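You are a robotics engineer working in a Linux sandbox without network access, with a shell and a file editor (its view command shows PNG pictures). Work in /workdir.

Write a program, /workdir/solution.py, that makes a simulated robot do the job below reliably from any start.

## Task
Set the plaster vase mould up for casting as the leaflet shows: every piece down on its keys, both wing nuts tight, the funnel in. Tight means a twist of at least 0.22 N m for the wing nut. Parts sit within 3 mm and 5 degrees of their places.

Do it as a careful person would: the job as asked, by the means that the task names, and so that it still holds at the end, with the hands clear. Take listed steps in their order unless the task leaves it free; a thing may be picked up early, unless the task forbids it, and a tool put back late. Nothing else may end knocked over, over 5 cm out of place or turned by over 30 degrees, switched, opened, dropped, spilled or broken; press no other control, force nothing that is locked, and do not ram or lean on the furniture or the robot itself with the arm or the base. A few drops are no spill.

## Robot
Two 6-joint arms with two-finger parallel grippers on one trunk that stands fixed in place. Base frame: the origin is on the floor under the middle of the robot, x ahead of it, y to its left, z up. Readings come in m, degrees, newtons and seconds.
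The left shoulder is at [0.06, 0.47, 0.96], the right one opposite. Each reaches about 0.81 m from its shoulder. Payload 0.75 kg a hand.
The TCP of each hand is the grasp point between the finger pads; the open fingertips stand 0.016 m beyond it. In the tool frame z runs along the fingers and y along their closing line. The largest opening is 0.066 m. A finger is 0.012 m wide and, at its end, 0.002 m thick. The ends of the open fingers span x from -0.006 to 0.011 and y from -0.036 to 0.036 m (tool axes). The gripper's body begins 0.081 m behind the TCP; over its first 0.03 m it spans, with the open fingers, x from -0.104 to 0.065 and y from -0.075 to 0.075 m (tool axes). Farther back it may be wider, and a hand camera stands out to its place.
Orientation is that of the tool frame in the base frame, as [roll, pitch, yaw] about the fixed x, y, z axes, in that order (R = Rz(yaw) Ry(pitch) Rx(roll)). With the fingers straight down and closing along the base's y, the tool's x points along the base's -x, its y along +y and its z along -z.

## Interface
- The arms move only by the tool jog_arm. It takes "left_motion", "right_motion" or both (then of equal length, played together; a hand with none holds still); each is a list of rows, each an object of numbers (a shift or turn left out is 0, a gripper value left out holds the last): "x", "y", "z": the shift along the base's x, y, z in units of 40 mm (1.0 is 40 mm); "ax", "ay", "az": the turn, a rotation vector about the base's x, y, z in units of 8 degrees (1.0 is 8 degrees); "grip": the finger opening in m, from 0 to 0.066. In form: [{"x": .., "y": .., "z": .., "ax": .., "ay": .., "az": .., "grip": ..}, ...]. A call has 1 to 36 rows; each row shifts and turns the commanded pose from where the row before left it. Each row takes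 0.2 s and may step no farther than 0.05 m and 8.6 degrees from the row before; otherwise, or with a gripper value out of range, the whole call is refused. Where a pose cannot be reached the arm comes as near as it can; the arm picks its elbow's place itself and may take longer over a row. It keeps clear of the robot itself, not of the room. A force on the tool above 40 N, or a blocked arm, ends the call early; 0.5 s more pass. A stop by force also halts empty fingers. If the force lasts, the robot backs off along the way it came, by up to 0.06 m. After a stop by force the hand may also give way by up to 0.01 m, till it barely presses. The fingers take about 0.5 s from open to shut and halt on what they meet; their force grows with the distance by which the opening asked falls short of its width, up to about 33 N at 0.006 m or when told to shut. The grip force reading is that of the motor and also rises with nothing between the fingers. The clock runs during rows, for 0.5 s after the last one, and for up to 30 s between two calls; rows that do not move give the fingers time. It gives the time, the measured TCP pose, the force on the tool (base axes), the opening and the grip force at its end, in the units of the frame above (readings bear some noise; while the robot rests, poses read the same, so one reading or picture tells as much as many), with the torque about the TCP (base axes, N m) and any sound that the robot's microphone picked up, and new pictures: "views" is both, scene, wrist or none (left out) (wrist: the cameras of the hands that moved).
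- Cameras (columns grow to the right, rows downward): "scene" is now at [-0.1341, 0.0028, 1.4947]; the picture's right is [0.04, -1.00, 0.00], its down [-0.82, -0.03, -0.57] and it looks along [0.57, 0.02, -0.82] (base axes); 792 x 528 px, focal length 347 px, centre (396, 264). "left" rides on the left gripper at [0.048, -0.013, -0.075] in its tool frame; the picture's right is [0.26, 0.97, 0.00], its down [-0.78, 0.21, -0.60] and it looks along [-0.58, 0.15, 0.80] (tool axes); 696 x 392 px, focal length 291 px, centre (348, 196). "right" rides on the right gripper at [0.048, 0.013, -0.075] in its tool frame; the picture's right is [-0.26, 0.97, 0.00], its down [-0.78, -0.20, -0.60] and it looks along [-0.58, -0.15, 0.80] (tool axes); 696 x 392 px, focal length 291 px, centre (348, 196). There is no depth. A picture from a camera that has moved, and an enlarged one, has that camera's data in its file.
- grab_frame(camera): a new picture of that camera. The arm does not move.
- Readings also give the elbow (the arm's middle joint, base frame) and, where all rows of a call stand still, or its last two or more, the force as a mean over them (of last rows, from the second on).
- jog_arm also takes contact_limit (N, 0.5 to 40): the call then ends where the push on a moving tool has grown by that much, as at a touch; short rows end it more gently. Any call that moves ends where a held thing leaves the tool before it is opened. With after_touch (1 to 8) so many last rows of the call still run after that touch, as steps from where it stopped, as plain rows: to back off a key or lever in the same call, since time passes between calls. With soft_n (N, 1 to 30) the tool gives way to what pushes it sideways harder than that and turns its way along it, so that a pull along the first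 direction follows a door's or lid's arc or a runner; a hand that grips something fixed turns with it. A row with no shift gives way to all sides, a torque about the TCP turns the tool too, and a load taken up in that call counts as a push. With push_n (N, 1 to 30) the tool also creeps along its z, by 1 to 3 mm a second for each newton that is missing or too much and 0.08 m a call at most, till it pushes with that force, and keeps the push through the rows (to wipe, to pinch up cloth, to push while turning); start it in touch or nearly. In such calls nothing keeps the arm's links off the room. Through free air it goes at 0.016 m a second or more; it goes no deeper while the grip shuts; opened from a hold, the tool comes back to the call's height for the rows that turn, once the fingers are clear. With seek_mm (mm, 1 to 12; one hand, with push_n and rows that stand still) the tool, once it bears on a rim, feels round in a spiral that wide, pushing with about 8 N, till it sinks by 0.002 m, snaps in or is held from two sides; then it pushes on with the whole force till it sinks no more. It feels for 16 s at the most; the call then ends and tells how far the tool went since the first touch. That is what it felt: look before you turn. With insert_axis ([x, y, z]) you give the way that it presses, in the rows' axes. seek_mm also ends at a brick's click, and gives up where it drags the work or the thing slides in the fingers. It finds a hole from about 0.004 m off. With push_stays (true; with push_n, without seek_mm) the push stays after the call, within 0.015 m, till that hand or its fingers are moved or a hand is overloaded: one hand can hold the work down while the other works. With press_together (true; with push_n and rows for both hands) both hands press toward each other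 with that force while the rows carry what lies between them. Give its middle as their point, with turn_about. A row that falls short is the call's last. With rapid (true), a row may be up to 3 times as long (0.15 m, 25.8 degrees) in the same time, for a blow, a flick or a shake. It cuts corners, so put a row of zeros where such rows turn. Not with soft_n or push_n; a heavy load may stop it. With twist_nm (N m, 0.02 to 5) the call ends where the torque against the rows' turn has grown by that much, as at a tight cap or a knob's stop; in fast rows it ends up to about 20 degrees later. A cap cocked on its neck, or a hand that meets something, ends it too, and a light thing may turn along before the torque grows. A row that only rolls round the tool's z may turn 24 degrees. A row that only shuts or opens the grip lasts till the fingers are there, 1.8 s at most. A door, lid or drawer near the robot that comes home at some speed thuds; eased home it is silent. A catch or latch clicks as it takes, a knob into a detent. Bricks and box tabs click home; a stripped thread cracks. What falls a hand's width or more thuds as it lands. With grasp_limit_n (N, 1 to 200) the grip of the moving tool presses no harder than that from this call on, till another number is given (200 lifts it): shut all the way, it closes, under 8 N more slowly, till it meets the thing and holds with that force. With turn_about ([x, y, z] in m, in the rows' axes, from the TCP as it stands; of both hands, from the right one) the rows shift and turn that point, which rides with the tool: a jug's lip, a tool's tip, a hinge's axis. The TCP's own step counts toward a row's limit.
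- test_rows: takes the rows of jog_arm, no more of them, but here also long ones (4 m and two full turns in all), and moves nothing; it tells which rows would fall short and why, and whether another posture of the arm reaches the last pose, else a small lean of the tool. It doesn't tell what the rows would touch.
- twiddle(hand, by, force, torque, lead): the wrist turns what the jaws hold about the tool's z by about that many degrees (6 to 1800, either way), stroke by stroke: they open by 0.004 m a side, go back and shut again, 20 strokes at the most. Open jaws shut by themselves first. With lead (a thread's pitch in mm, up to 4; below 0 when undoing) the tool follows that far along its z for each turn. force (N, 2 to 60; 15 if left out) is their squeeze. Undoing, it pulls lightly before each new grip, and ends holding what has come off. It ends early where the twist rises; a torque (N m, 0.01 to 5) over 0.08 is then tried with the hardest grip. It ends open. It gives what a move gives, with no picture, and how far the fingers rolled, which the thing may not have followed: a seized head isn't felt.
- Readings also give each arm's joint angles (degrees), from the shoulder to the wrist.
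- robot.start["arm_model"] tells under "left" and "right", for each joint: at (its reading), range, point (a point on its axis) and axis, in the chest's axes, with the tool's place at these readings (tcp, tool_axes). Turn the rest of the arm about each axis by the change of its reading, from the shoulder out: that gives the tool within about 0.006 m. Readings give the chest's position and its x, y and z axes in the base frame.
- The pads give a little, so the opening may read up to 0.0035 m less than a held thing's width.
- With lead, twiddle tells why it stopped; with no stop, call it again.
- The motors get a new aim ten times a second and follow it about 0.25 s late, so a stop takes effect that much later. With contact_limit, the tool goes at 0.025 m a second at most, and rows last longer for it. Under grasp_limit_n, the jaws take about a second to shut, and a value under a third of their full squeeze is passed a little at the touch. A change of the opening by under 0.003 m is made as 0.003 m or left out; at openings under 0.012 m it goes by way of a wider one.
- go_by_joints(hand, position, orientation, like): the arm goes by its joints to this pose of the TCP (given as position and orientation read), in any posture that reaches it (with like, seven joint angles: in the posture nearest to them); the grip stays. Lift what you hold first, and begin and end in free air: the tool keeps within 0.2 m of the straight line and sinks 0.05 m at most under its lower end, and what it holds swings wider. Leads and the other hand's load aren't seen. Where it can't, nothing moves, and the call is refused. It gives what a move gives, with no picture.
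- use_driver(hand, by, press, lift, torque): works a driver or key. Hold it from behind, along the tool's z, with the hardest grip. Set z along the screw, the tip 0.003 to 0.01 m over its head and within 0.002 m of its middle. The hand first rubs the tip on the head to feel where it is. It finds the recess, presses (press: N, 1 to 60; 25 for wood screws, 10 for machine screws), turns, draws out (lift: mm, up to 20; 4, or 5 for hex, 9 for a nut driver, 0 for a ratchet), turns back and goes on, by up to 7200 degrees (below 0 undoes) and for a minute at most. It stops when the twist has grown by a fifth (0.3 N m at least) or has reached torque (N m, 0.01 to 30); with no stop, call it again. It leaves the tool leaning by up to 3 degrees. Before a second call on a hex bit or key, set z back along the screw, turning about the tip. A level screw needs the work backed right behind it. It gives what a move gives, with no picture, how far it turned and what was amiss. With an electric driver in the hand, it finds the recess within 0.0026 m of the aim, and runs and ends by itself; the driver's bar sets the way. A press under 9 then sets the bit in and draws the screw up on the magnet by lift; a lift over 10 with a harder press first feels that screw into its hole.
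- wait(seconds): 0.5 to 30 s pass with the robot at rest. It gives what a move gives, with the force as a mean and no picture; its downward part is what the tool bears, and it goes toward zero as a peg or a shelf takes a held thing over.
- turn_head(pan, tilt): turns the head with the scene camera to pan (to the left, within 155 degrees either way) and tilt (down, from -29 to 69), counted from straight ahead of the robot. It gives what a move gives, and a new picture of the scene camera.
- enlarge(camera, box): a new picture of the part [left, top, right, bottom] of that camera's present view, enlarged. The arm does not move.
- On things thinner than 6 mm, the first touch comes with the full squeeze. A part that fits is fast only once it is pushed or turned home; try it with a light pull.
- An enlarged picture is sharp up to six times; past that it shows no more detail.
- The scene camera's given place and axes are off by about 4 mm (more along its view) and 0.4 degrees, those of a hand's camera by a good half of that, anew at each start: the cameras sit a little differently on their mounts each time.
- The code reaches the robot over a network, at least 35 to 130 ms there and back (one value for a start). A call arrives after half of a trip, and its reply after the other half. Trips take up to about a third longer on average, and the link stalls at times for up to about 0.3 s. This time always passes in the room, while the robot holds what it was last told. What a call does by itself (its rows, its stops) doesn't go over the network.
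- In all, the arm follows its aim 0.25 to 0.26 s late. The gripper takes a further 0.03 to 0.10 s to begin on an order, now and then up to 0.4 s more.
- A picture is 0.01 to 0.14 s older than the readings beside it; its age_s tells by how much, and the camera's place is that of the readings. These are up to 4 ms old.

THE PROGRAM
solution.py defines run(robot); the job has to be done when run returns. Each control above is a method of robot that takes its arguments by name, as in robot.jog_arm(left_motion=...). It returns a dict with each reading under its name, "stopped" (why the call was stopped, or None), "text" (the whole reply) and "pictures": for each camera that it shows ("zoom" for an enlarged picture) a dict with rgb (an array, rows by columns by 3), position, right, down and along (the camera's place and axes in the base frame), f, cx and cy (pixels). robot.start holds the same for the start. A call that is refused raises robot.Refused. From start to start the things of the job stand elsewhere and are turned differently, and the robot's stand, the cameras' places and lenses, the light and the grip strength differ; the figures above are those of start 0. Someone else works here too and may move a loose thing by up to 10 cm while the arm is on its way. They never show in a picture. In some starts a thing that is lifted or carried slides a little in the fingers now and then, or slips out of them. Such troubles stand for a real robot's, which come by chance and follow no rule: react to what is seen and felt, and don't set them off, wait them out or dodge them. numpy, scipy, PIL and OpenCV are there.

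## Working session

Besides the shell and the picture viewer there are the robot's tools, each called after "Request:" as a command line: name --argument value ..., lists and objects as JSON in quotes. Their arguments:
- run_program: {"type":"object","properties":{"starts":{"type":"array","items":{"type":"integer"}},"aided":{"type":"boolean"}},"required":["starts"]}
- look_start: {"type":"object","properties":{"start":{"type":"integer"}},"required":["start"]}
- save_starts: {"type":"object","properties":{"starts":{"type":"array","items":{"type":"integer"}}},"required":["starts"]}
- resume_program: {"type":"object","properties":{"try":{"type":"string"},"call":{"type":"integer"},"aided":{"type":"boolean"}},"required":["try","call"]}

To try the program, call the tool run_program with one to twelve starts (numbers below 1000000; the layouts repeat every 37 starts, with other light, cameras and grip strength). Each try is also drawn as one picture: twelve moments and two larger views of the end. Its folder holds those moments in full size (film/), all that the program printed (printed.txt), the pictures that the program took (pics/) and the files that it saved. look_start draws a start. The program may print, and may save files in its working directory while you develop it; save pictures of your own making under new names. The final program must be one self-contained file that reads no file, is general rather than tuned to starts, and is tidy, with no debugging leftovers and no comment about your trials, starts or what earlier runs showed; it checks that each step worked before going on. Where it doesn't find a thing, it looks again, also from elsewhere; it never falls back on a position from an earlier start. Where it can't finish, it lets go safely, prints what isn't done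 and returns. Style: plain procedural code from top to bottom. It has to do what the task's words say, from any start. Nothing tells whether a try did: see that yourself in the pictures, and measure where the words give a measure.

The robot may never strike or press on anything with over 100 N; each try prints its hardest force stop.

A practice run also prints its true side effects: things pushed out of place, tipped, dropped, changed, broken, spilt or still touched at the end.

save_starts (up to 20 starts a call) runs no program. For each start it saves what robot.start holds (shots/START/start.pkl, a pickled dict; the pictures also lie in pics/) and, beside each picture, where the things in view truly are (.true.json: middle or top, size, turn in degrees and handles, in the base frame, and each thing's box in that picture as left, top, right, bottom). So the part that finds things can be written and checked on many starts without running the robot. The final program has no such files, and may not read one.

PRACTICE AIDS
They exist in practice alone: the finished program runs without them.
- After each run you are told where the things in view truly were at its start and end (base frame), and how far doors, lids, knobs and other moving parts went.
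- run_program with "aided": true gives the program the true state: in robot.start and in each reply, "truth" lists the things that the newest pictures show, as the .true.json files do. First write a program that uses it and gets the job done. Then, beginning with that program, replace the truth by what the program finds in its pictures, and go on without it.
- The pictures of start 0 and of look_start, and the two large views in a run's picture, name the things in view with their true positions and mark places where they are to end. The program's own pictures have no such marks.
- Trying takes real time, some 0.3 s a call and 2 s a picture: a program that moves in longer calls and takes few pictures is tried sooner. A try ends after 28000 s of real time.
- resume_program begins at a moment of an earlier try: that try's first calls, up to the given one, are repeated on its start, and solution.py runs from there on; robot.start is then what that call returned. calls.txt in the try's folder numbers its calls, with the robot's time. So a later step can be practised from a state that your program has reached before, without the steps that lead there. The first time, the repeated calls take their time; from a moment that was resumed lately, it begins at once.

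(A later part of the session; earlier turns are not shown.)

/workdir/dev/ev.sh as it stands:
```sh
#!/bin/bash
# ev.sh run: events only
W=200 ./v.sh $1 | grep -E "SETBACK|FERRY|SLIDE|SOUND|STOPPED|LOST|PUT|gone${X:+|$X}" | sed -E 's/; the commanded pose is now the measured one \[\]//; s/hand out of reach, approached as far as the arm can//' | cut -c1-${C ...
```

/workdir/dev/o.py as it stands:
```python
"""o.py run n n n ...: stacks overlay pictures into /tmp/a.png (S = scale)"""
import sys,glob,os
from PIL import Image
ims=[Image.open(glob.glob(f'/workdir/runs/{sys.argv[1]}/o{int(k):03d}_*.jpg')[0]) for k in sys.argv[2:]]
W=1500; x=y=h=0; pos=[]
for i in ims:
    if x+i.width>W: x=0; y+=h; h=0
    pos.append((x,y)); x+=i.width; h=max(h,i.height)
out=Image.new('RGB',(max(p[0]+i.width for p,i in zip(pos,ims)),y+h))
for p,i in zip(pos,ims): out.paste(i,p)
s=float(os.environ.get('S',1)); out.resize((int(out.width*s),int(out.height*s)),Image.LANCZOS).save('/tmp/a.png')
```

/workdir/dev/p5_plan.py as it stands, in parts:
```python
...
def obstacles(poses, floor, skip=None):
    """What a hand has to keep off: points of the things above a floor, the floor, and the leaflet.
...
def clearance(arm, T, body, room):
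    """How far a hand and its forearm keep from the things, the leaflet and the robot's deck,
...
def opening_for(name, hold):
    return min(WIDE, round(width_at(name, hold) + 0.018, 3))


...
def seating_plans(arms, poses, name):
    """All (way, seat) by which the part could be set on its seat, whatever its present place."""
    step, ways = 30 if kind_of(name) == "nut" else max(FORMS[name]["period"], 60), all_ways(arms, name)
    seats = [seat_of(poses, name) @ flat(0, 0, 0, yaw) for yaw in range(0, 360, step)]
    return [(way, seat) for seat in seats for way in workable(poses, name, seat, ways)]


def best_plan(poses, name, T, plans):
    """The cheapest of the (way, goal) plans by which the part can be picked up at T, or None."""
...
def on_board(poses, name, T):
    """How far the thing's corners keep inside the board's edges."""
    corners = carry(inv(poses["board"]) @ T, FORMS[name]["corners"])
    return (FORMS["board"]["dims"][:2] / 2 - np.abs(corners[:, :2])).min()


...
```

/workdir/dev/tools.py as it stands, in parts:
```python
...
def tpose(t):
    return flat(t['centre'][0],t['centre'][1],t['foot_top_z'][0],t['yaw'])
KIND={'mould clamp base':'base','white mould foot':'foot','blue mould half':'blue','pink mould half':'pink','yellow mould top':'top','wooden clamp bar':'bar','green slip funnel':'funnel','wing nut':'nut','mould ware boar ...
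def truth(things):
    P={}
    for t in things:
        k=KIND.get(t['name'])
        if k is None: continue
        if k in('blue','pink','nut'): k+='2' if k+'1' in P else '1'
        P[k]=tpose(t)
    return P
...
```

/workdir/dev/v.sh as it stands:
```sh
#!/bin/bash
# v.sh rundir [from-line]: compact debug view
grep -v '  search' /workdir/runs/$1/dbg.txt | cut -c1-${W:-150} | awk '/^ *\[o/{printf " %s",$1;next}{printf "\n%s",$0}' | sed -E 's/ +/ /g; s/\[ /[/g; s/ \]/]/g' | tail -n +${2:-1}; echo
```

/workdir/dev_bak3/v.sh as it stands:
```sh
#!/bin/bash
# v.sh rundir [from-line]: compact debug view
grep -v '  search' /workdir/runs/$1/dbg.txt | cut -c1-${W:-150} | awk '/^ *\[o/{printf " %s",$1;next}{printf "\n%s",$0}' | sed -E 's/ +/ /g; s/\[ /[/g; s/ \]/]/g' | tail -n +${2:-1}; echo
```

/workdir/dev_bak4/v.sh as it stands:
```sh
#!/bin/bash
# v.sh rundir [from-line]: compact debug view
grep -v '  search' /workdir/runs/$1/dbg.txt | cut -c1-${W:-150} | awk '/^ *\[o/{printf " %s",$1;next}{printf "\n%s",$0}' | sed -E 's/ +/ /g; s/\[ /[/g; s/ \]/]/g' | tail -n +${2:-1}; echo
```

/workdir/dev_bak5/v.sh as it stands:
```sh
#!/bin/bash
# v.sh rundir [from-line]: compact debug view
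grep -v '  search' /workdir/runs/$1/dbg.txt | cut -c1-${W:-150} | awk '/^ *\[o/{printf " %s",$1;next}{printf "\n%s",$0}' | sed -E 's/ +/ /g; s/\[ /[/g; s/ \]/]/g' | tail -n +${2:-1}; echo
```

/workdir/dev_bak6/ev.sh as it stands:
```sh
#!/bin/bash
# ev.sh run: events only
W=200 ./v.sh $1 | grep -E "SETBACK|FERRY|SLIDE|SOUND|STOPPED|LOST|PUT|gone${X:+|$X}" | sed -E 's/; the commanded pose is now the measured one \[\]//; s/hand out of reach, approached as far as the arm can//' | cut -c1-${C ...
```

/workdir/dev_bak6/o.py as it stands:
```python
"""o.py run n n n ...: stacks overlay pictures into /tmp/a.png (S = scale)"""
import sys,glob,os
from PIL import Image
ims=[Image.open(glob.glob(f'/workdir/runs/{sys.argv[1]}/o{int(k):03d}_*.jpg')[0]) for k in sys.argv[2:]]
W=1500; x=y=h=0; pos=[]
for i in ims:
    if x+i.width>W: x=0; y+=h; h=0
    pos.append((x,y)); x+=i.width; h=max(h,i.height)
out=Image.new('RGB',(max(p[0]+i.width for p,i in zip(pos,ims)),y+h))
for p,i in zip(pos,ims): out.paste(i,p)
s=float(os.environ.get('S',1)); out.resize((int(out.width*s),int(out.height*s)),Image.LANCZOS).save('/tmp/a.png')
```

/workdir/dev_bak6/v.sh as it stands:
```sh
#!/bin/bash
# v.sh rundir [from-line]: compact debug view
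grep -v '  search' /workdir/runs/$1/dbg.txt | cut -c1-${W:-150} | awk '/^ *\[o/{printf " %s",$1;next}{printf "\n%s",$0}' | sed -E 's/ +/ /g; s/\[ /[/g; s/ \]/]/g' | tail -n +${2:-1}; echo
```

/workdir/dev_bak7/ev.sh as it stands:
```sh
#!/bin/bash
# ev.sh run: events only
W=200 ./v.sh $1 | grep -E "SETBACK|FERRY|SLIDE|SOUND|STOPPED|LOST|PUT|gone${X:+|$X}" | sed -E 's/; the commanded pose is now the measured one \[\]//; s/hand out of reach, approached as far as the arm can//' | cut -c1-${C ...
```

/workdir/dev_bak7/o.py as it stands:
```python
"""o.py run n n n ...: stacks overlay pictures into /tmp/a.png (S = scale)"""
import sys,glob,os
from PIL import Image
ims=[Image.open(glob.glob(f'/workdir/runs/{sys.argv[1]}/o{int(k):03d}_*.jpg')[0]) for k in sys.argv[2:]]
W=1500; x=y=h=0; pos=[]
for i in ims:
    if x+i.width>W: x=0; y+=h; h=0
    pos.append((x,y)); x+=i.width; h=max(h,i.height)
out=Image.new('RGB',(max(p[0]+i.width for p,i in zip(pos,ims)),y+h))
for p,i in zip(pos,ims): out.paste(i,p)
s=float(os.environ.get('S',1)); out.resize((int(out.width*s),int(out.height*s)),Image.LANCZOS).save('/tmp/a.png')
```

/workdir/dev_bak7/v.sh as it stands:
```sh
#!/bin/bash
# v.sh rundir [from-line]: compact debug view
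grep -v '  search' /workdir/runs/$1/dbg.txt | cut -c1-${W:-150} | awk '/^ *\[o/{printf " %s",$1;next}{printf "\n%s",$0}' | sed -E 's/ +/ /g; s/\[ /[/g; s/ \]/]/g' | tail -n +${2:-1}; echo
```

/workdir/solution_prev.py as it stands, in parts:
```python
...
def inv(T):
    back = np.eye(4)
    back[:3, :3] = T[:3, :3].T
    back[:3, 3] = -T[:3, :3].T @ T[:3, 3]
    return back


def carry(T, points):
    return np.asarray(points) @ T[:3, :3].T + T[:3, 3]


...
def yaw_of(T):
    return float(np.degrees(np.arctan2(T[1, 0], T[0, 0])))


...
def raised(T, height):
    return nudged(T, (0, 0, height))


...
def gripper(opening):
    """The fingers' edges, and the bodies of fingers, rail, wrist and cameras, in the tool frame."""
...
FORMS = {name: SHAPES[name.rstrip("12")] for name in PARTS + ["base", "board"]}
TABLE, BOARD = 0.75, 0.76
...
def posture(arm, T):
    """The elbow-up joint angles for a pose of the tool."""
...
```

View /tmp/a.png

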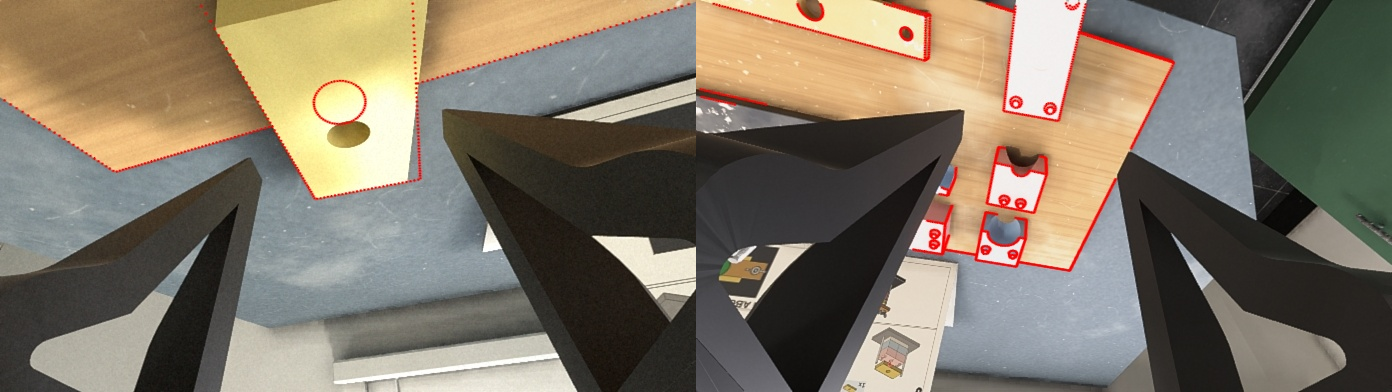

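```bash
cd /workdir/dev; python3 - <<'E'
exec(open('/workdir/dev/tools.py').read())
for s in range(24):
    th=json.load(open(f'/workdir/shots/{s}/pics/000_scene.true.json'))['things']
    P=truth(th); out=[]
    B=P.get('board')
    for t in th:
        k=KIND.get(t['name'])
        if k and k!='board':
            h=t['foot_top_z'][1]-t['foot_top_z'][0]
            rel=carry(inv(B),t['centre'])
            if abs(t['foot_top_z'][0]-.76)>.0015 or on_board(P,k if k in FORMS else k+'1',tpose(t))<0: out.append(f"{k} z{t['foot_top_z']} in {(.16-abs(rel[1]))*1000:.0f},{(.4-abs(rel[0]))*1000:.0f} yaw {t['yaw']}")
    print(s,B[:2,3].round(3),round(yaw_of(B)),len(P),'; '.join(out))
E
```

```text
0 [0.49 0.08] -90 12 top z[0.76, 0.776] in 47,85 yaw -159.0; bar z[0.76, 0.772] in 6,365 yaw -101.0; nut z[0.76, 0.78] in 7,209 yaw -37.0
1 [0.486 0.09 ] -90 12 foot z[0.76, 0.783] in 16,261 yaw -64.0; bar z[0.76, 0.772] in 8,327 yaw -98.0
2 [0.49 0.08] -90 12 top z[0.76, 0.776] in 14,140 yaw -178.0
3 [ 0.425 -0.061] -90 12 
4 [0.49 0.08] -90 12 funnel z[0.75, 0.802] in -10,364 yaw 51.0
5 [0.428 0.08 ] -90 12 
6 [0.475 0.109] -90 12 foot z[0.76, 0.783] in 20,233 yaw -62.0; funnel z[0.76, 0.812] in 2,206 yaw 75.0
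7 [ 0.435 -0.057] -90 12 bar z[0.76, 0.772] in 60,376 yaw 121.0
8 [0.48  0.021] -91 12 foot z[0.76, 0.783] in 33,102 yaw 158.0; nut z[0.76, 0.78] in 7,140 yaw 120.0
9 [ 0.44 -0.07] -90 12 bar z[0.76, 0.772] in 48,388 yaw -56.0; nut z[0.76, 0.78] in 16,149 yaw -41.0
10 [0.431 0.039] -90 12 foot z[0.76, 0.783] in 15,175 yaw 78.0; funnel z[0.75, 0.802] in -14,133 yaw 18.0
11 [0.486 0.096] -90 12 top z[0.76, 0.776] in 23,81 yaw -66.0
12 [0.476 0.117] -89 12 nut z[0.75, 0.77] in -13,86 yaw 120.0
13 [ 0.486 -0.023] -90 12 
14 [ 0.54 -0.02] -90 12 bar z[0.76, 0.772] in 13,338 yaw -91.0
15 [0.481 0.075] -91 12 foot z[0.76, 0.783] in 15,232 yaw 88.0; top z[0.76, 0.776] in 5,84 yaw -89.0
16 [0.44 0.03] -90 12 foot z[0.76, 0.783] in 25,126 yaw 4.0; top z[0.75, 0.786] in -1,125 yaw 173.0; nut z[0.75, 0.77] in -17,316 yaw -80.0
17 [0.476 0.   ] -90 12 foot z[0.76, 0.783] in 36,223 yaw 58.0; bar z[0.76, 0.772] in 45,348 yaw -69.0
18 [0.424 0.045] -90 12 foot z[0.76, 0.783] in 32,101 yaw -2.0; funnel z[0.76, 0.812] in 1,184 yaw 150.0
19 [0.483 0.059] -90 12 bar z[0.76, 0.772] in 35,399 yaw -61.0
20 [0.483 0.066] -90 12 foot z[0.76, 0.783] in 40,110 yaw 157.0; nut z[0.76, 0.78] in 7,174 yaw 54.0; nut z[0.76, 0.78] in 1,255 yaw 141.0
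21 [0.49 0.13] -90 12 foot z[0.76, 0.783] in 9,126 yaw -104.0; bar z[0.76, 0.772] in 50,395 yaw -132.0; nut z[0.75, 0.77] in -22,94 yaw 75.0
22 [0.487 0.052] -90 12 funnel z[0.76, 0.812] in 4,103 yaw -44.0; nut z[0.745, 0.779] in -12,222 yaw 30.0
23 [ 0.49 -0.07] -90 12 bar z[0.76, 0.772] in 13,375 yaw 71.0; funnel z[0.76, 0.812] in 17,291 yaw -99.0
```

```bash
cd /workdir/dev; echo == 21; ./ev.sh 027_start21 | head -12;  W=150 ./v.sh 027_start21 | awk '/CALL 471/{c++} c>=1' | head -30; echo == 22; ./ev.sh 027_start22 | head -30;  W=150 ./v.sh 027_start22 | awk '/CALL.*nut2/{c++} c>=1' | head -40
```

```text
== 21
FERRY bar left 2.2 [0.414 0.289] [0. -0. 1.] 52.9
SLIDE [0.4 0.04] 90 (array([0.4 , 0.04]), 90) 120.9
FERRY nut2 right 3.3 [0.372 -0.171] [0. -0. 1.] 189.7
SETBACK 1 nut2 933.6
SETBACK 2 nut2 933.6
SETBACK 3 nut2 933.6
SETBACK 4 nut2 933.6
SETBACK 5 nut2 933.6
SETBACK 6 nut2 933.6
SETBACK 7 nut2 933.6
SETBACK 8 nut2 933.6
SETBACK 9 nut2 933.6
CALL 471 ['nut2'] missing [] 869.6
SEAT nut2 right 4.6 869.6
 thing [-1.4 -1.8 -0.] [-0. 0. -0.8] nut2:0.85/250 base:0.78/37 board:1.00/40 [o085]
 sight 0.82 [-1.5 -3.2 -1.4] [0.5 -1.4 -1.4] off [-1.8 -1.7 0.1] [1.8 -0.7 -0.9] L
 thing [1.1 5. -0.] [-0. -0. 0.4] nut2:0.81/257 base:0.00/10 board:1.00/36 [o086]
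 sight 0.78 [0.2 2.5 -1.6] [0.1 -0.5 -1.1] off [1.7 5.7 -0.1] [-0.5 0.9 0.2] 
 settle 0.5 [-0.2 0.1 -0.1] [0.5 -0.9 0.4]
 reach nut2 short 1.0 [1.3 0.4 1.]
 grip nut2 width 0.0168 28.1
 hold 0.85 [0.3 -0.4 0.1] [-3.1 -1.6 6.2]
 load base:0.79/43 bar:1.00/10 board:0.89/293 [o087]
 sight 0.84 [1.6 18.6 10.1] [-0.1 -1.3 -0.2] off [1.1 16.5 5.5] [-1. -0.3 0.2] L
 hold 0.92 [0.1 0.2 0.6] [-2.2 2.4 0.1]
 load base:0.92/51 blue2:0.00/4 top:0.73/11 bar:0.65/31 board:1.00/225 [o088]
 sight 0.89 [0.5 22.9 7.9] [-0.2 -1.1 1.] off [-1.1 4.4 -2.2] [-0.1 0.1 1.1] 
 settle 5.3 [3.1 -4.7 1.6] [-0. 3. 0.5]
 settle 1.6 [0.3 -0.4 2.1] [0.3 -0.4 -0.3]
 settle 0.7 [-0.6 0.1 0.6] [0.3 0.1 -0.2]
 hold 0.92 [-0.1 -0. 0.1] [0.2 -0.2 0.]
 load base:0.57/92 top:0.67/21 bar:0.73/30 board:1.00/191 [o089]
 sight 0.8 [1.5 22.6 4.3] [0.4 -1. -0.5] off [1. -0.3 -3.6] [0.7 0.2 -1.4] 
 lower over -4.8 [-1.3 -0.7 -4.9] [0.5 0.5 -1.3]
 firm top:0.96[-1.5 0.9] bar:0.99[-1.4 0.7]
 mould nut1 0.94 1 [-0.1 -0.1 0.1] [-0.7 -0.4 92.3]
 mould nut2 0.94 4 [4.3 -16. -9.3] [1.3 -0.7 -62.8] [o090]
CALL 503 ['nut2'] missing [] 933.6
SETBACK 1 nut2 933.6
 firm top:0.96[-1.1 0.7] bar:0.98[-1.1 0.6]
 mould nut1 0.94 1 [0. -0.3 0.4] [-0.6 -0.3 92.4]
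 mould nut2 0.94 1 [4.7 -16.2 -9.3] [1.3 -0.5 -62.8] [o091]
== 22
FERRY bar right 0.1 [0.421 -0.195] [0. 0. 1.] 93.0
 gone nut2 0.42
SLIDE [0.4 0.04] 90 (array([0.4 , 0.04]), 90) 164.0
SETBACK 1 nut2 919.1
SETBACK 2 nut2 946.6
SETBACK 3 nut2 974.2
SETBACK 4 nut2 1001.9
SETBACK 5 nut2 1027.5
SETBACK 6 nut2 1053.2
SETBACK 7 nut2 1092.2
SETBACK 8 nut2 1117.0
SETBACK 9 nut2 1142.0
SETBACK 10 nut2 1165.0
SETBACK 11 nut2 1188.5
SETBACK 12 nut2 1213.7
SETBACK 13 nut2 1253.0
SETBACK 14 nut2 1277.8
CALL 491 ['nut2'] missing [] 905.3
SEAT nut2 left 5.2 905.3
 thing [-0.3 -1.4 0.] [0. -0. -11.6] nut2:0.52/272 funnel:0.95/283 base:1.00/31 board:0.93/380 [o090]
 sight 0.5 [-8.7 -8.1 2.2] [-1.2 1.2 1.7] off [1.1 -0. -1.6] [0.5 0.2 0.1] L
SETBACK 1 nut2 919.1
 firm top:1.00[0.8 1.3] bar:0.99[-1.6 0.9]
 mould nut1 0.93 1 [0.2 -0.3 0.2] [0.4 -0.4 -87.] [o091]
CALL 502 ['nut2'] missing [] 932.2
SEAT nut2 left 6.2 932.2
 thing [-0.7 -1.7 0.] [0. -0. -12.] nut2:0.50/271 funnel:0.96/270 base:0.97/31 board:0.88/377 [o092]
 sight 0.48 [-8.7 -8.3 2.5] [-1.2 1.3 1.8] off [1.2 -0.2 -1.3] [0.5 0.2 0.2] L
SETBACK 2 nut2 946.6
 firm top:1.00[0.8 1.3] bar:0.99[-1.6 1.]
 mould nut1 0.92 1 [0.2 -0.3 0.2] [0.2 -0.5 -87.] [o093]
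CALL 513 ['nut2'] missing [] 959.7
SEAT nut2 left 6.9 959.7
 thing [-1.4 -3.5 0.] [0. -0. -14.4] nut2:0.44/272 funnel:0.98/251 base:1.00/13 board:0.89/347 [o094]
 sight 0.43 [-9.6 -8.8 3.4] [-1. 1.3 1.7] off [-0.1 -1.3 -1.] [0.8 0. 0.3] L
SETBACK 3 nut2 974.2
 firm top:1.00[0.8 1.3] bar:1.00[-1.6 0.9]
 mould nut1 0.92 1 [0.3 -0.4 0.1] [0.1 -0.5 -87.] [o095]
CALL 524 ['nut2'] missing [] 987.4
SEAT nut2 left 7.1 987.4
 thing [-0.9 -1.9 0.] [0. -0. -12.1] nut2:0.51/271 funnel:0.95/284 base:0.94/35 board:0.89/382 [o096]
 sight 0.49 [-8.8 -8.4 2.6] [-1.1 1.2 1.8] off [1. -0.3 -1.3] [0.6 0.1 0.2] L
SETBACK 4 nut2 1001.9
 firm top:1.00[0.8 1.3] bar:0.99[-1.6 1.]
 mould nut1 0.93 1 [0.3 -0.3 0.] [0.1 -0.4 -87.2] [o097]
CALL 535 ['nut2'] missing [] 1014.9
SEAT nut2 right 7.7 1014.9
 thing [-1.3 -5.3 0.] [0. 0. -20.3] nut2:0.60/273 funnel:0.99/269 board:0.91/360 [o098]
 sight 0.58 [-11.9 2.8 -3.2] [2.9 -0.5 1.9] off [-0.5 -0.2 -0.5] [0.3 0.6 -0.1] L
SETBACK 5 nut2 1027.5
 firm top:1.00[0.8 1.3] bar:1.00[-1.6 0.9]
 mould nut1 0.93 1 [0.4 -0.4 -0.] [0. -0.5 -87.2] [o099]
CALL 546 ['nut2'] missing [] 1038.8
SEAT nut2 left 7.9 1038.8
 thing [-1.4 -3.4 0.] [0. -0. -10.6] nut2:0.39/274 funnel:0.98/253 base:1.00/12 board:0.87/351 [o100]
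 sight 0.37 [-9. -8.7 3.4] [-0.9 1.3 1.7] off [0.4 -1.2 -1.] [0.9 0. 0.2] 
SETBACK 6 nut2 1053.2
```

```bash
cd /workdir/dev; echo == 15; ./ev.sh 027_start15 | head -32;  W=150 ./v.sh 027_start15 | awk '/CALL.*funnel/{c++} c>=1' | head -70; S=0.9 python3 o.py 027_start22 90 98; cp /tmp/a.png /tmp/b.png;  S=0.9 python3 o.py 027_start21 87 88 
```

```text
== 15
FERRY foot left 0.0 [0.391 0.293] [0. -0. 1.] 51.8
SETBACK 1 foot 78.3
FERRY foot left 0.2 [0.391 0.293] [0. -0. 1.] 89.0
FERRY bar left 0.8 [0.454 0.432] [-0. -0. 1.] 147.4
FERRY nut2 right 1.8 [0.362 -0.106] [-0. -0. 1.] 199.3
FERRY nut2 right 1.9 [0.402 -0.107] [-0. -0. 1.] 260.5
SLIDE [0.4 0.11] 89 (array([0.4 , 0.11]), 89) 320.0
 gone base 0.64
SETBACK 2 nut2 1051.2
 gone funnel 0.04
 gone nut2 0.31
 gone funnel 0.34
 gone funnel 0.1
 gone funnel 0.44
 gone funnel 0.36
SETBACK 3 funnel 1588.2
 gone funnel 0.35
SETBACK 4 funnel 1608.2
 gone funnel 0.29
SETBACK 5 funnel 1628.0
 gone funnel 0.37
SETBACK 6 funnel 1647.8
 gone funnel 0.34
SETBACK 7 funnel 1667.8
 gone funnel 0.37
SETBACK 8 funnel 1687.8
 gone funnel 0.36
SETBACK 9 funnel 1707.9
 gone funnel 0.23
SETBACK 10 funnel 1727.8
 gone funnel 0.25
SETBACK 11 funnel 1747.7
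CALL 831 ['funnel'] missing [] 1588.2
SETBACK 3 funnel 1588.2
 gone funnel 0.35
 firm top:1.00[-1. -0.1] bar:0.96[-0.7 -0.5]
 mould nut1 0.95 1 [-0.1 -0.4 -0.6] [-1.4 -0. 158.6]
 mould nut2 0.94 1 [-0.2 0. -0.3] [-0.3 -1.2 0.2] [o147] [o148]
 sight 0.9 [2.7 -5.6 0.1] [-1.2 -1.9 -3.4] off [-1.5 1.1 -0.9] [-0.2 -0.2 0.3] [o149]
 sight 0.92 [4.4 -7.3 1.3] [-1.1 -1.8 -3.5] off [0.5 0.1 0.4] [-0.2 -0. 0.2] 
CALL 841 ['funnel'] missing [] 1608.2
SETBACK 4 funnel 1608.2
 gone funnel 0.29
 firm top:1.00[-1. -0.1] bar:0.96[-0.7 -0.4]
 mould nut1 0.95 1 [-0.1 -0.4 -0.6] [-1.5 0. 158.6]
 mould nut2 0.94 1 [-0.1 0. -0.4] [-0.2 -1.3 0.2] [o150] [o151]
 sight 0.9 [2.8 -5.6 -0.3] [-1.2 -1.9 -3.4] off [-1.4 1.1 -1.3] [-0.2 -0.2 0.3] [o152]
 sight 0.93 [4.4 -7.3 1.3] [-1. -1.7 -3.6] off [0.5 0.1 0.4] [-0.1 0. 0.1] 
CALL 851 ['funnel'] missing [] 1628.0
SETBACK 5 funnel 1628.0
 gone funnel 0.37
 firm top:1.00[-1. -0.1] bar:0.96[-0.7 -0.5]
 mould nut1 0.95 1 [-0.1 -0.4 -0.7] [-1.6 0. 158.6]
 mould nut2 0.94 1 [-0. 0.1 -0.4] [-0.2 -1.3 0.2] [o153] [o154]
 sight 0.91 [2.7 -5.4 0.] [-1.2 -1.9 -3.4] off [-1.5 1.4 -1.] [-0.2 -0.2 0.3] [o155]
 sight 0.92 [4.6 -7.4 1.4] [-1.1 -1.7 -3.6] off [0.7 0. 0.5] [-0.2 0.1 0.1] 
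CALL 861 ['funnel'] missing [] 1647.8
SETBACK 6 funnel 1647.8
 gone funnel 0.34
 firm top:1.00[-1. -0.1] bar:0.96[-0.7 -0.5]
 mould nut1 0.94 1 [-0.1 -0.4 -0.7] [-1.6 -0.1 158.7]
 mould nut2 0.94 1 [0. 0.1 -0.5] [-0.2 -1.3 0.3] [o156] [o157]
 sight 0.91 [2.7 -6. -0.2] [-1.2 -1.9 -3.4] off [-1.5 0.8 -1.3] [-0.2 -0.2 0.4] [o158]
 sight 0.93 [4.6 -7.3 1.3] [-1.1 -1.7 -3.6] off [0.7 0.1 0.4] [-0.2 0.1 0.1] 
CALL 871 ['funnel'] missing [] 1667.8
SETBACK 7 funnel 1667.8
 gone funnel 0.37
 firm top:1.00[-1. -0.1] bar:0.96[-0.7 -0.5]
 mould nut1 0.95 1 [-0. -0.4 -0.7] [-1.6 -0. 158.7]
 mould nut2 0.94 1 [0.1 0.1 -0.6] [-0.2 -1.3 0.3] [o159] [o160]
 sight 0.91 [2.9 -5.7 -0.1] [-1.2 -1.9 -3.4] off [-1.3 1.1 -1.1] [-0.2 -0.2 0.4] [o161]
 sight 0.92 [4.8 -7.3 1.6] [-1.1 -1.7 -3.5] off [0.9 0.1 0.7] [-0.2 0.1 0.2] 
CALL 881 ['funnel'] missing [] 1687.8
SETBACK 8 funnel 1687.8
 gone funnel 0.36
 firm top:1.00[-1. -0.1] bar:0.97[-0.7 -0.4]
 mould nut1 0.95 1 [-0. -0.4 -0.7] [-1.6 -0. 158.7]
 mould nut2 0.94 1 [0.2 0.2 -0.7] [-0.2 -1.3 0.3] [o162] [o163]
 sight 0.9 [2.8 -5.8 0.1] [-1.2 -1.9 -3.4] off [-1.4 0.9 -0.9] [-0.2 -0.2 0.3] [o164]
 sight 0.92 [4.9 -7.2 1.3] [-1.1 -1.6 -3.6] off [1. 0.3 0.5] [-0.2 0.1 0.1] 
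CALL 891 ['funnel'] missing [] 1707.9
SETBACK 9 funnel 1707.9
 gone funnel 0.23
 firm top:1.00[-1. -0.1] bar:0.96[-0.7 -0.5]
 mould nut1 0.95 1 [0. -0.4 -0.8] [-1.6 0. 158.6]
 mould nut2 0.94 1 [0.3 0.2 -0.8] [-0.1 -1.3 0.3] [o165] [o166]
 sight 0.9 [2.7 -5.7 -0.] [-1.2 -1.9 -3.4] off [-1.5 1.1 -1.1] [-0.2 -0.2 0.4] [o167]
 sight 0.93 [5. -7.1 1.4] [-1.1 -1.7 -3.6] off [1.1 0.4 0.5] [-0.2 0.1 0.1] 
CALL 901 ['funnel'] missing [] 1727.8
SETBACK 10 funnel 1727.8
 gone funnel 0.25
 firm top:1.00[-1. -0.1] bar:0.96[-0.7 -0.5]
 mould nut1 0.95 1 [0. -0.4 -0.8] [-1.6 -0. 158.6]
 mould nut2 0.94 1 [0.3 0.2 -0.8] [-0.1 -1.3 0.3] [o168] [o169]
 sight 0.91 [2.9 -5.9 0.1] [-1.2 -1.9 -3.4] off [-1.3 0.8 -0.9] [-0.2 -0.2 0.4] [o170]
 sight 0.93 [4.8 -7.1 1.4] [-1.1 -1.6 -3.6] off [0.9 0.3 0.6] [-0.2 0.1 0.1] 
CALL 911 ['funnel'] missing [] 1747.7
SETBACK 11 funnel 1747.7
 gone funnel 0.34
 firm top:1.00[-1. -0.1] bar:0.97[-0.7 -0.4]
 mould nut1 0.95 1 [0. -0.4 -0.8] [-1.6 -0. 158.7]
 mould nut2 0.94 1 [0.4 0.2 -0.9] [-0.1 -1.3 0.3] [o171] [o172]
```

View /tmp/b.png

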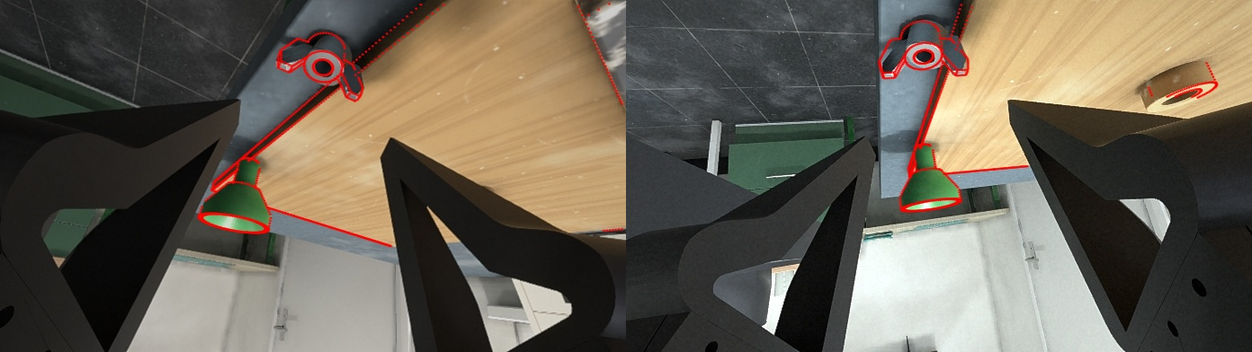

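View /tmp/a.png

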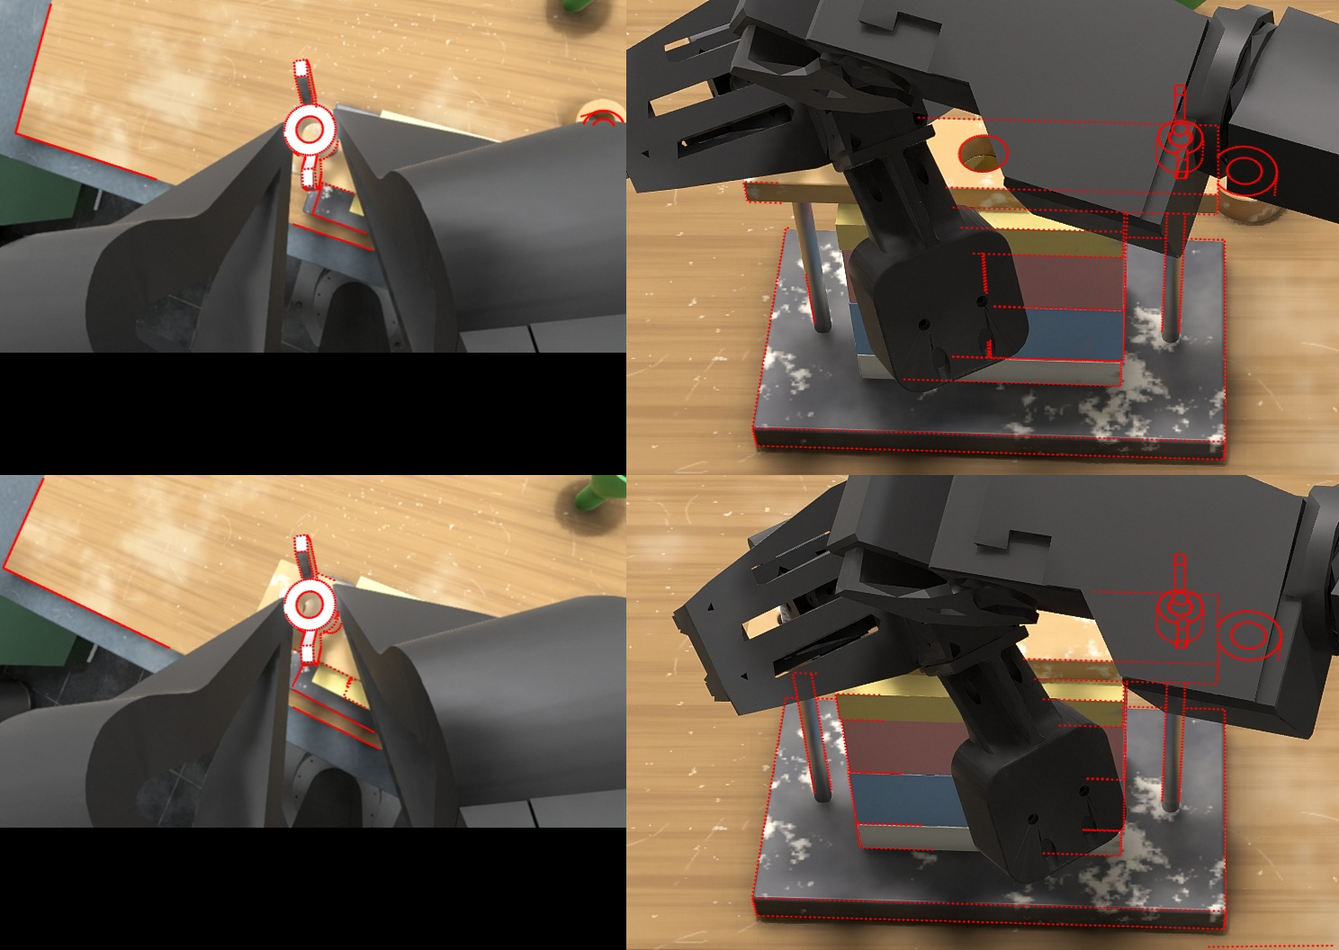

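```bash
cd /workdir/dev; W=160 ./v.sh 027_start15 | awk '/CALL.*nut1/{c++} c>=1' | grep -v "STROKE\|settle" | head -64; grep -n "SOUND" ../runs/027_start15/dbg.txt
```

```text
CALL 404 ['nut1'] missing [] 767.3
SEAT nut1 right 1.0 767.3
 thing [1.5 -2.4 -0.] [0. -0. -0.5] nut1:0.89/239 nut2:0.92/277 funnel:1.00/15 board:1.00/258 [o074]
 sight 0.85 [4.8 -9.1 2.7] [0.8 0.7 -0.7] off [1.4 -1.7 0.3] [-0.1 1.2 -0.2] L
 thing [-0. 0.1 -0.] [0. 0. -0.1] nut1:0.88/235 nut2:0.92/189 board:1.00/248 [o075]
 sight 0.84 [4.9 -9.1 2.4] [1.1 0.6 -0.5] off [0.1 0. -0.4] [0.3 -0.1 0.1] 
 reach nut1 short -0.2 [-1.1 -0.8 -0.2]
 grip nut1 width 0.0169 29.5
 hold 0.86 [-1.7 -0.3 0.5] [-1. -0.8 -0.4]
 load Hnut1:0.25/4 base:0.79/135 foot:1.00/90 blue1:0.93/69 blue2:0.96/72 pink1:0.71/69 pink2:1.00/42 top:0.92/137 bar:0.87/193 board:1.00/345 [o076]
 sight 0.86 [3.5 -5.7 3.6] [0.8 1. 0.2] off [-1.1 0.7 1.4] [-0. 0.6 0.1] L
 hold 0.88 [0. 0. -0.] [-0. 0. 0.2]
 load base:0.75/167 foot:1.00/132 blue1:0.93/103 blue2:0.96/72 pink1:0.81/84 pink2:0.91/35 top:0.91/96 bar:0.91/151 board:1.00/322 [o077]
 sight 0.88 [3.3 -5.8 3.2] [0.7 1. 0.1] off [-0.2 -0. -0.4] [-0. 0.1 -0.2] 
 hold 0.84 [-0.1 -0.1 0.3] [0. -0.2 -0.5]
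 load base:0.90/176 foot:0.93/146 blue1:0.90/113 blue2:0.97/72 pink1:0.74/84 pink2:0.94/31 top:0.90/78 bar:0.82/125 board:1.00/312 [o078]
 sight 0.87 [3.3 -6. 2.8] [0.8 1. 0.] off [-0. -0.2 -0.4] [0.1 -0.1 -0.] 
 lower over -2.1 [1.1 0.6 -2.2] [0.1 -0.3 0.4]
 firm top:0.97[-0.4 0.4] bar:0.97[-0.8 -0.4]
 mould nut1 0.9 1 [0.1 -0.1 6.8] [-0.6 0.2 150.3] [o079]
CALL 434 ['nut1'] missing [] 818.9
 thing [-0.4 -0.1 1.7] [0.2 1.8 1.1] nut1:0.85/272 base:0.87/368 foot:0.75/20 blue1:1.00/23 pink1:0.95/39 top:0.99/151 bar:0.98/329 [o080]
 sight 0.82 [1.7 -9.2 1.] [-1.7 -1.1 -3.6] off [0.3 -0.7 -0.4] [-0.3 0.2 -0.1] L
 thing [-0.2 -0.2 0.1] [-0.5 -0.5 -0.2] nut1:0.85/273 base:0.89/348 foot:1.00/17 blue1:0.95/22 pink1:1.00/42 top:1.00/151 bar:0.99/329 [o081]
 sight 0.82 [1.2 -9.2 1.1] [-1.5 -1.4 -3.6] off [-0.5 -0. 0.1] [0.2 -0.3 -0.1] 
 thing [0.1 0.3 -1.1] [0.9 -1.3 -1.2] nut1:0.90/268 base:0.89/315 blue1:0.94/18 pink1:0.97/30 top:0.98/117 bar:0.97/334 [o082]
 sight 0.86 [1.2 -9.6 1.] [-1.7 -1.3 -3.7] off [-0. -0.4 -0.1] [-0.1 0.1 -0.1] 
 thing [-0.2 -0. -0.2] [0.4 -0.2 -1.4] nut1:0.94/263 base:0.87/316 foot:1.00/10 blue1:1.00/21 pink1:1.00/29 top:0.98/132 bar:0.95/331 [o083]
 sight 0.9 [2.7 -10. 0.5] [-1.6 -1.4 -3.2] off [1.5 -0.4 -0.4] [0.1 -0.1 0.5] 
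 thing [0. 0.1 -0.2] [0.2 -0.1 0.1] nut1:0.93/266 base:0.88/313 foot:1.00/9 blue1:1.00/21 pink1:1.00/29 top:0.98/92 bar:0.96/334 [o084]
 sight 0.89 [3.4 -10. 1.] [-1.6 -1.3 -3.] off [0.7 -0.1 0.4] [0. 0.1 0.2] 
 thing [0. 0.1 0.1] [0. 0.1 1.8] nut1:0.81/265 base:0.90/331 foot:1.00/10 blue1:0.95/21 pink1:1.00/30 top:0.99/141 bar:0.96/329 [o085]
 sight 0.78 [6.8 -10.4 1.] [-1.7 -1.3 -2.] off [3.5 -0.3 0.1] [-0.1 0. 1.1] 
 thing [0.1 0. -0.1] [-0.1 -0. -0.2] nut1:0.88/268 base:0.90/346 blue1:1.00/12 pink1:0.97/31 top:0.96/131 bar:0.95/331 [o086]
 sight 0.85 [7.1 -10.5 0.9] [-1.7 -1.2 -1.9] off [0.2 -0.1 -0.1] [-0.1 0. 0.] 
 thing [0. -0.1 0.1] [-0.3 0.1 1.] nut1:0.86/254 base:0.92/357 blue1:1.00/15 pink1:0.97/31 top:0.99/148 bar:0.96/329 [o087]
 sight 0.83 [9. -11. 0.8] [-1.7 -1.2 -1.2] off [1.9 -0.5 -0.1] [0. 0. 0.7] 
 thing [-0. -0.1 0.1] [0.1 -0.1 1.8] nut1:0.82/253 base:0.89/380 blue1:1.00/10 pink1:1.00/29 top:0.99/151 bar:0.97/329 [o088]
 sight 0.79 [13.2 -11.8 0.7] [-1.7 -1.2 -0.] off [4.3 -0.8 -0.1] [0. 0. 1.2] 
 thing [-0.1 -0.2 0.6] [-0.1 0.2 0.7] nut1:0.80/262 base:0.90/387 pink1:1.00/33 top:0.99/149 bar:0.97/330 [o089]
 sight 0.77 [14.4 -11.3 1.1] [-1.6 -1.2 0.3] off [1.2 0.5 0.4] [0. -0. 0.3] 
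 thing [-0.1 0.1 -0.2] [-0. -0.2 0.4] nut1:0.81/268 base:0.88/397 pink1:1.00/31 top:0.99/149 bar:0.98/330 [o090]
 sight 0.78 [14.4 -11.3 0.6] [-1.7 -1.2 0.5] off [0. -0. -0.4] [-0.1 0. 0.2] 
 thing [-0.2 -0.1 -0.1] [-0.1 0.4 -0.2] nut1:0.80/255 base:0.86/398 pink1:1.00/30 top:0.99/149 bar:0.97/330 [o091]
 sight 0.77 [14.9 -11.8 0.9] [-1.7 -1.2 0.5] off [0.5 -0.5 0.2] [-0. 0. 0.] 
 thing [0. 0.3 -0.5] [0.5 -0.3 0.5] nut1:0.82/255 base:0.87/357 pink1:1.00/29 top:0.98/149 bar:0.98/330 [o092]
 sight 0.79 [15. -11.6 0.9] [-1.7 -1.1 0.7] off [0.1 0.2 0.] [0. 0. 0.1] 
 thing [-0.1 -0.2 0.8] [-0.5 0.5 1.1] nut1:0.77/252 base:0.88/401 pink1:1.00/34 top:0.99/149 bar:0.99/330 [o093]
 sight 0.74 [14.6 -11.1 0.9] [-1.7 -1.2 0.7] off [-0.3 0.4 0.] [-0. -0. 0.1] 
 thing [0.1 -0. -0.3] [-1.1 -0.8 -0.1] nut1:0.90/250 base:0.93/207 foot:0.99/168 blue1:1.00/75 blue2:0.91/85 pink1:0.86/105 pink2:1.00/44 top:0.99/163 bar:0 [o094]
 sight 0.87 [14.1 -11.1 0.9] [-1.6 -1.4 0.6] off [-0.5 0. -0.] [0.1 -0.2 -0.2] 
 gone base 0.64
 firm top:1.00[-0.3 -0.1] bar:0.98[0.2 -0.3]
 mould nut1 0.93 1 [-0.7 -0.4 1.1] [-0.5 -0.5 93.5] [o095]
CALL 534 ['nut2'] missing [] 1021.0
SEAT nut2 left 5.4 1021.0
 thing [-0.5 -1.1 -0.] [-0. -0. 0.] nut2:0.95/256 funnel:1.00/38 board:0.78/408 [o096]
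 sight 0.92 [-2.1 -9.9 3.6] [-0.5 -2. -3.7] off [-0.4 -0.8 -1.1] [0.2 0.1 -0.3] L
 thing [-3.1 3.5 0.] [-0. -0. 16.3] nut2:0.67/93 funnel:0.98/87 board:0.75/322 [o097]
 sight 0.6 [-1.5 -10.3 2.6] [-0.6 -1.9 -4.1] off [0.6 -0.4 -1.] [-0.1 0.1 -0.4] 
 reach nut2 short -1.3 [-0.1 -0.1 -1.3]
 grip nut2 width 0.0029 30.2
SETBACK 2 nut2 1051.2
 gone funnel 0.04
```

View /workdir/runs/027_start15/film.png

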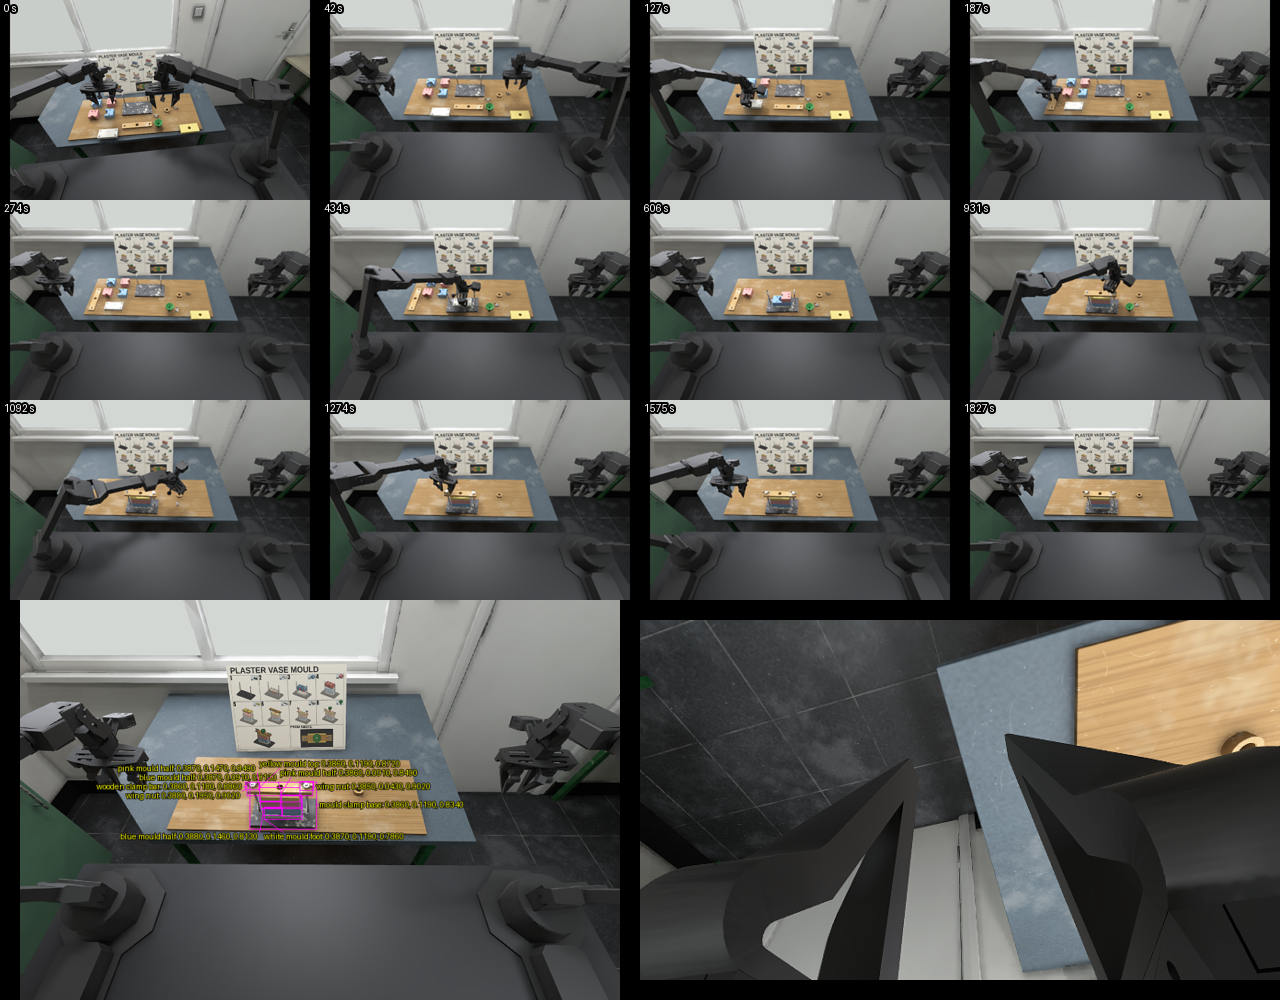

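```bash
cd /workdir/dev; python3 o.py 027_start15 96 97; python3 - <<'E'
exec(open('/workdir/dev/tools.py').read())
job=SimpleNamespace(**pickle.load(open('/workdir/runs/027_start15/state_534.pkl','rb'))); P=job.poses
print({n:(P[n][:3,3].round(3).tolist(),round(yaw_of(P[n]))) for n in ('nut2','funnel','base')})
plan=best_plan(P,'nut2',P['nut2'],seating_plans(job.arms,P,'nut2')); (c,a,h),seat=plan
print(c,a.name,h.round(3)); T=P['nut2']@h; print(T.round(3), posture(a,T))
room=obstacles(P,BOARD,'nut2')
for z in np.arange(0,.12,.01): print(round(z,2),np.round(clearance(a,raised(T,z),gripper(opening_for('nut2',h)),room),4))
E
grep -n "^53[4-9]\|^54[0-9]\|^55[0-4]" ../runs/027_start15/calls.txt | cut -c1-150; awk '$1>1021 && $1<1056' ../runs/027_start15/moves.txt | cut -c1-200
```

```text
{'nut2': ([0.401, -0.106, 0.76], -137), 'funnel': ([0.361, -0.058, 0.76], -4), 'base': ([0.394, 0.112, 0.76], 87)}
5.42111824674709 left [[-0.    -1.     0.    -0.   ]
 [-0.866  0.     0.5   -0.003]
 [-0.5    0.    -0.866  0.027]
 [ 0.     0.     0.     1.   ]]
[[-0.594  0.727  0.344  0.399]
 [ 0.63   0.686 -0.363 -0.103]
 [-0.5    0.001 -0.866  0.787]
 [ 0.     0.     0.     1.   ]] [ 61.6637  58.8821  51.4186 -11.3981  41.1906  21.6398]
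0.0 [0.0075 0.0076]
0.01 [0.0098 0.0176]
0.02 [0.0095 0.0276]
0.03 [0.0113 0.0376]
0.04 [0.0147 0.0476]
0.05 [0.0184 0.0576]
0.06 [0.0198 0.0676]
0.07 [0.0248 0.0776]
0.08 [0.0267 0.0876]
0.09 [0.0323 0.0976]
0.1 [0.0349 0.1076]
0.11 [0.0416 0.1176]
534:534 1022.3 s enlarge
535:535 1024.7 s jog_arm
536:536 1032.5 s jog_arm
537:537 1034.8 s jog_arm
538:538 1034.9 s grab_frame
539:539 1036.8 s jog_arm
540:540 1038.6 s jog_arm
541:541 1038.7 s grab_frame
542:542 1042.2 s jog_arm
543:543 1044.5 s jog_arm
544:544 1045.9 s jog_arm
545:545 1047.5 s jog_arm
546:546 1049.1 s jog_arm
547:547 1051.2 s jog_arm
548:548 1059.0 s jog_arm
549:549 1062.0 s jog_arm
550:550 1062.9 s go_by_joints
551:551 1063.0 s enlarge
552:552 1063.2 s enlarge
553:553 1063.3 s enlarge
554:554 1063.4 s enlarge
1034.8 l 1 n43 want [ 56.39  74.53 -73.04  -9.78 -28.68  18.03] miss [-0.13 -0.24 -0.12 -0.15 -0.17 -0.01] bias [ 0.  -0.9 -0.5  0.   0.1  0. ] d 539.7 mm [-2.3  0.4 -3.9]
1036.8 l 1 n3 want [-0.06 -0.03  0.31 -0.53 -0.94  0.75] miss [ 0.1  -0.11 -0.16  0.14  0.19  0.02] bias [-0.13 -1.14 -0.62 -0.15 -0.07 -0.01] d 1.2 mm [ 1.1  1.  -2. ]
1038.6 l 1 n5 want [ 0.1   2.98  1.18 -0.63 -4.16  1.13] miss [ 0.1  -0.13  0.45  0.16 -0.32 -0.02] bias [-0.08 -1.2  -0.7  -0.08  0.04 -0.  ] d 2.7 mm [1.8 0.1 1.1]
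1042.2 l 1 n8 want [ 2.92  2.44 -4.81 -9.61  7.99 22.8 ] miss [ 0.05  0.15 -0.48 -0.02  0.34 -0.1 ] bias [-0.01 -1.29 -0.37  0.04 -0.2  -0.02] d 1.0 mm [-0.   0.8 -0.9]
1044.5 l 1 n7 want [ 0.05  1.93 -0.27 -0.57 -1.51  0.8 ] miss [ 0.06 -0.08  0.57 -0.12 -0.53  0.12] bias [ 0.02 -1.22 -0.61  0.03 -0.03 -0.07] d 1.2 mm [ 1.  -0.2  2. ]
1045.9 l 1 n3 want [ 0.06 -0.08  0.57 -0.12 -0.53  0.12] miss [ 0.05 -0.13  0.05 -0.26  0.12  0.29] bias [ 0.05 -1.26 -0.3  -0.03 -0.31 -0.  ] d 0.7 mm [-0.1 -0.1 -1.3]
1051.2 l 1 n6 want [ 0.   -2.76 -0.45  0.91  2.99 -1.48] miss [-0.01  0.09 -0.65  0.27  0.28 -0.6 ] bias [ 0.07 -1.31 -0.28 -0.14 -0.26  0.12] d 2.0 mm [-0.4  1.7 -2.6]
```

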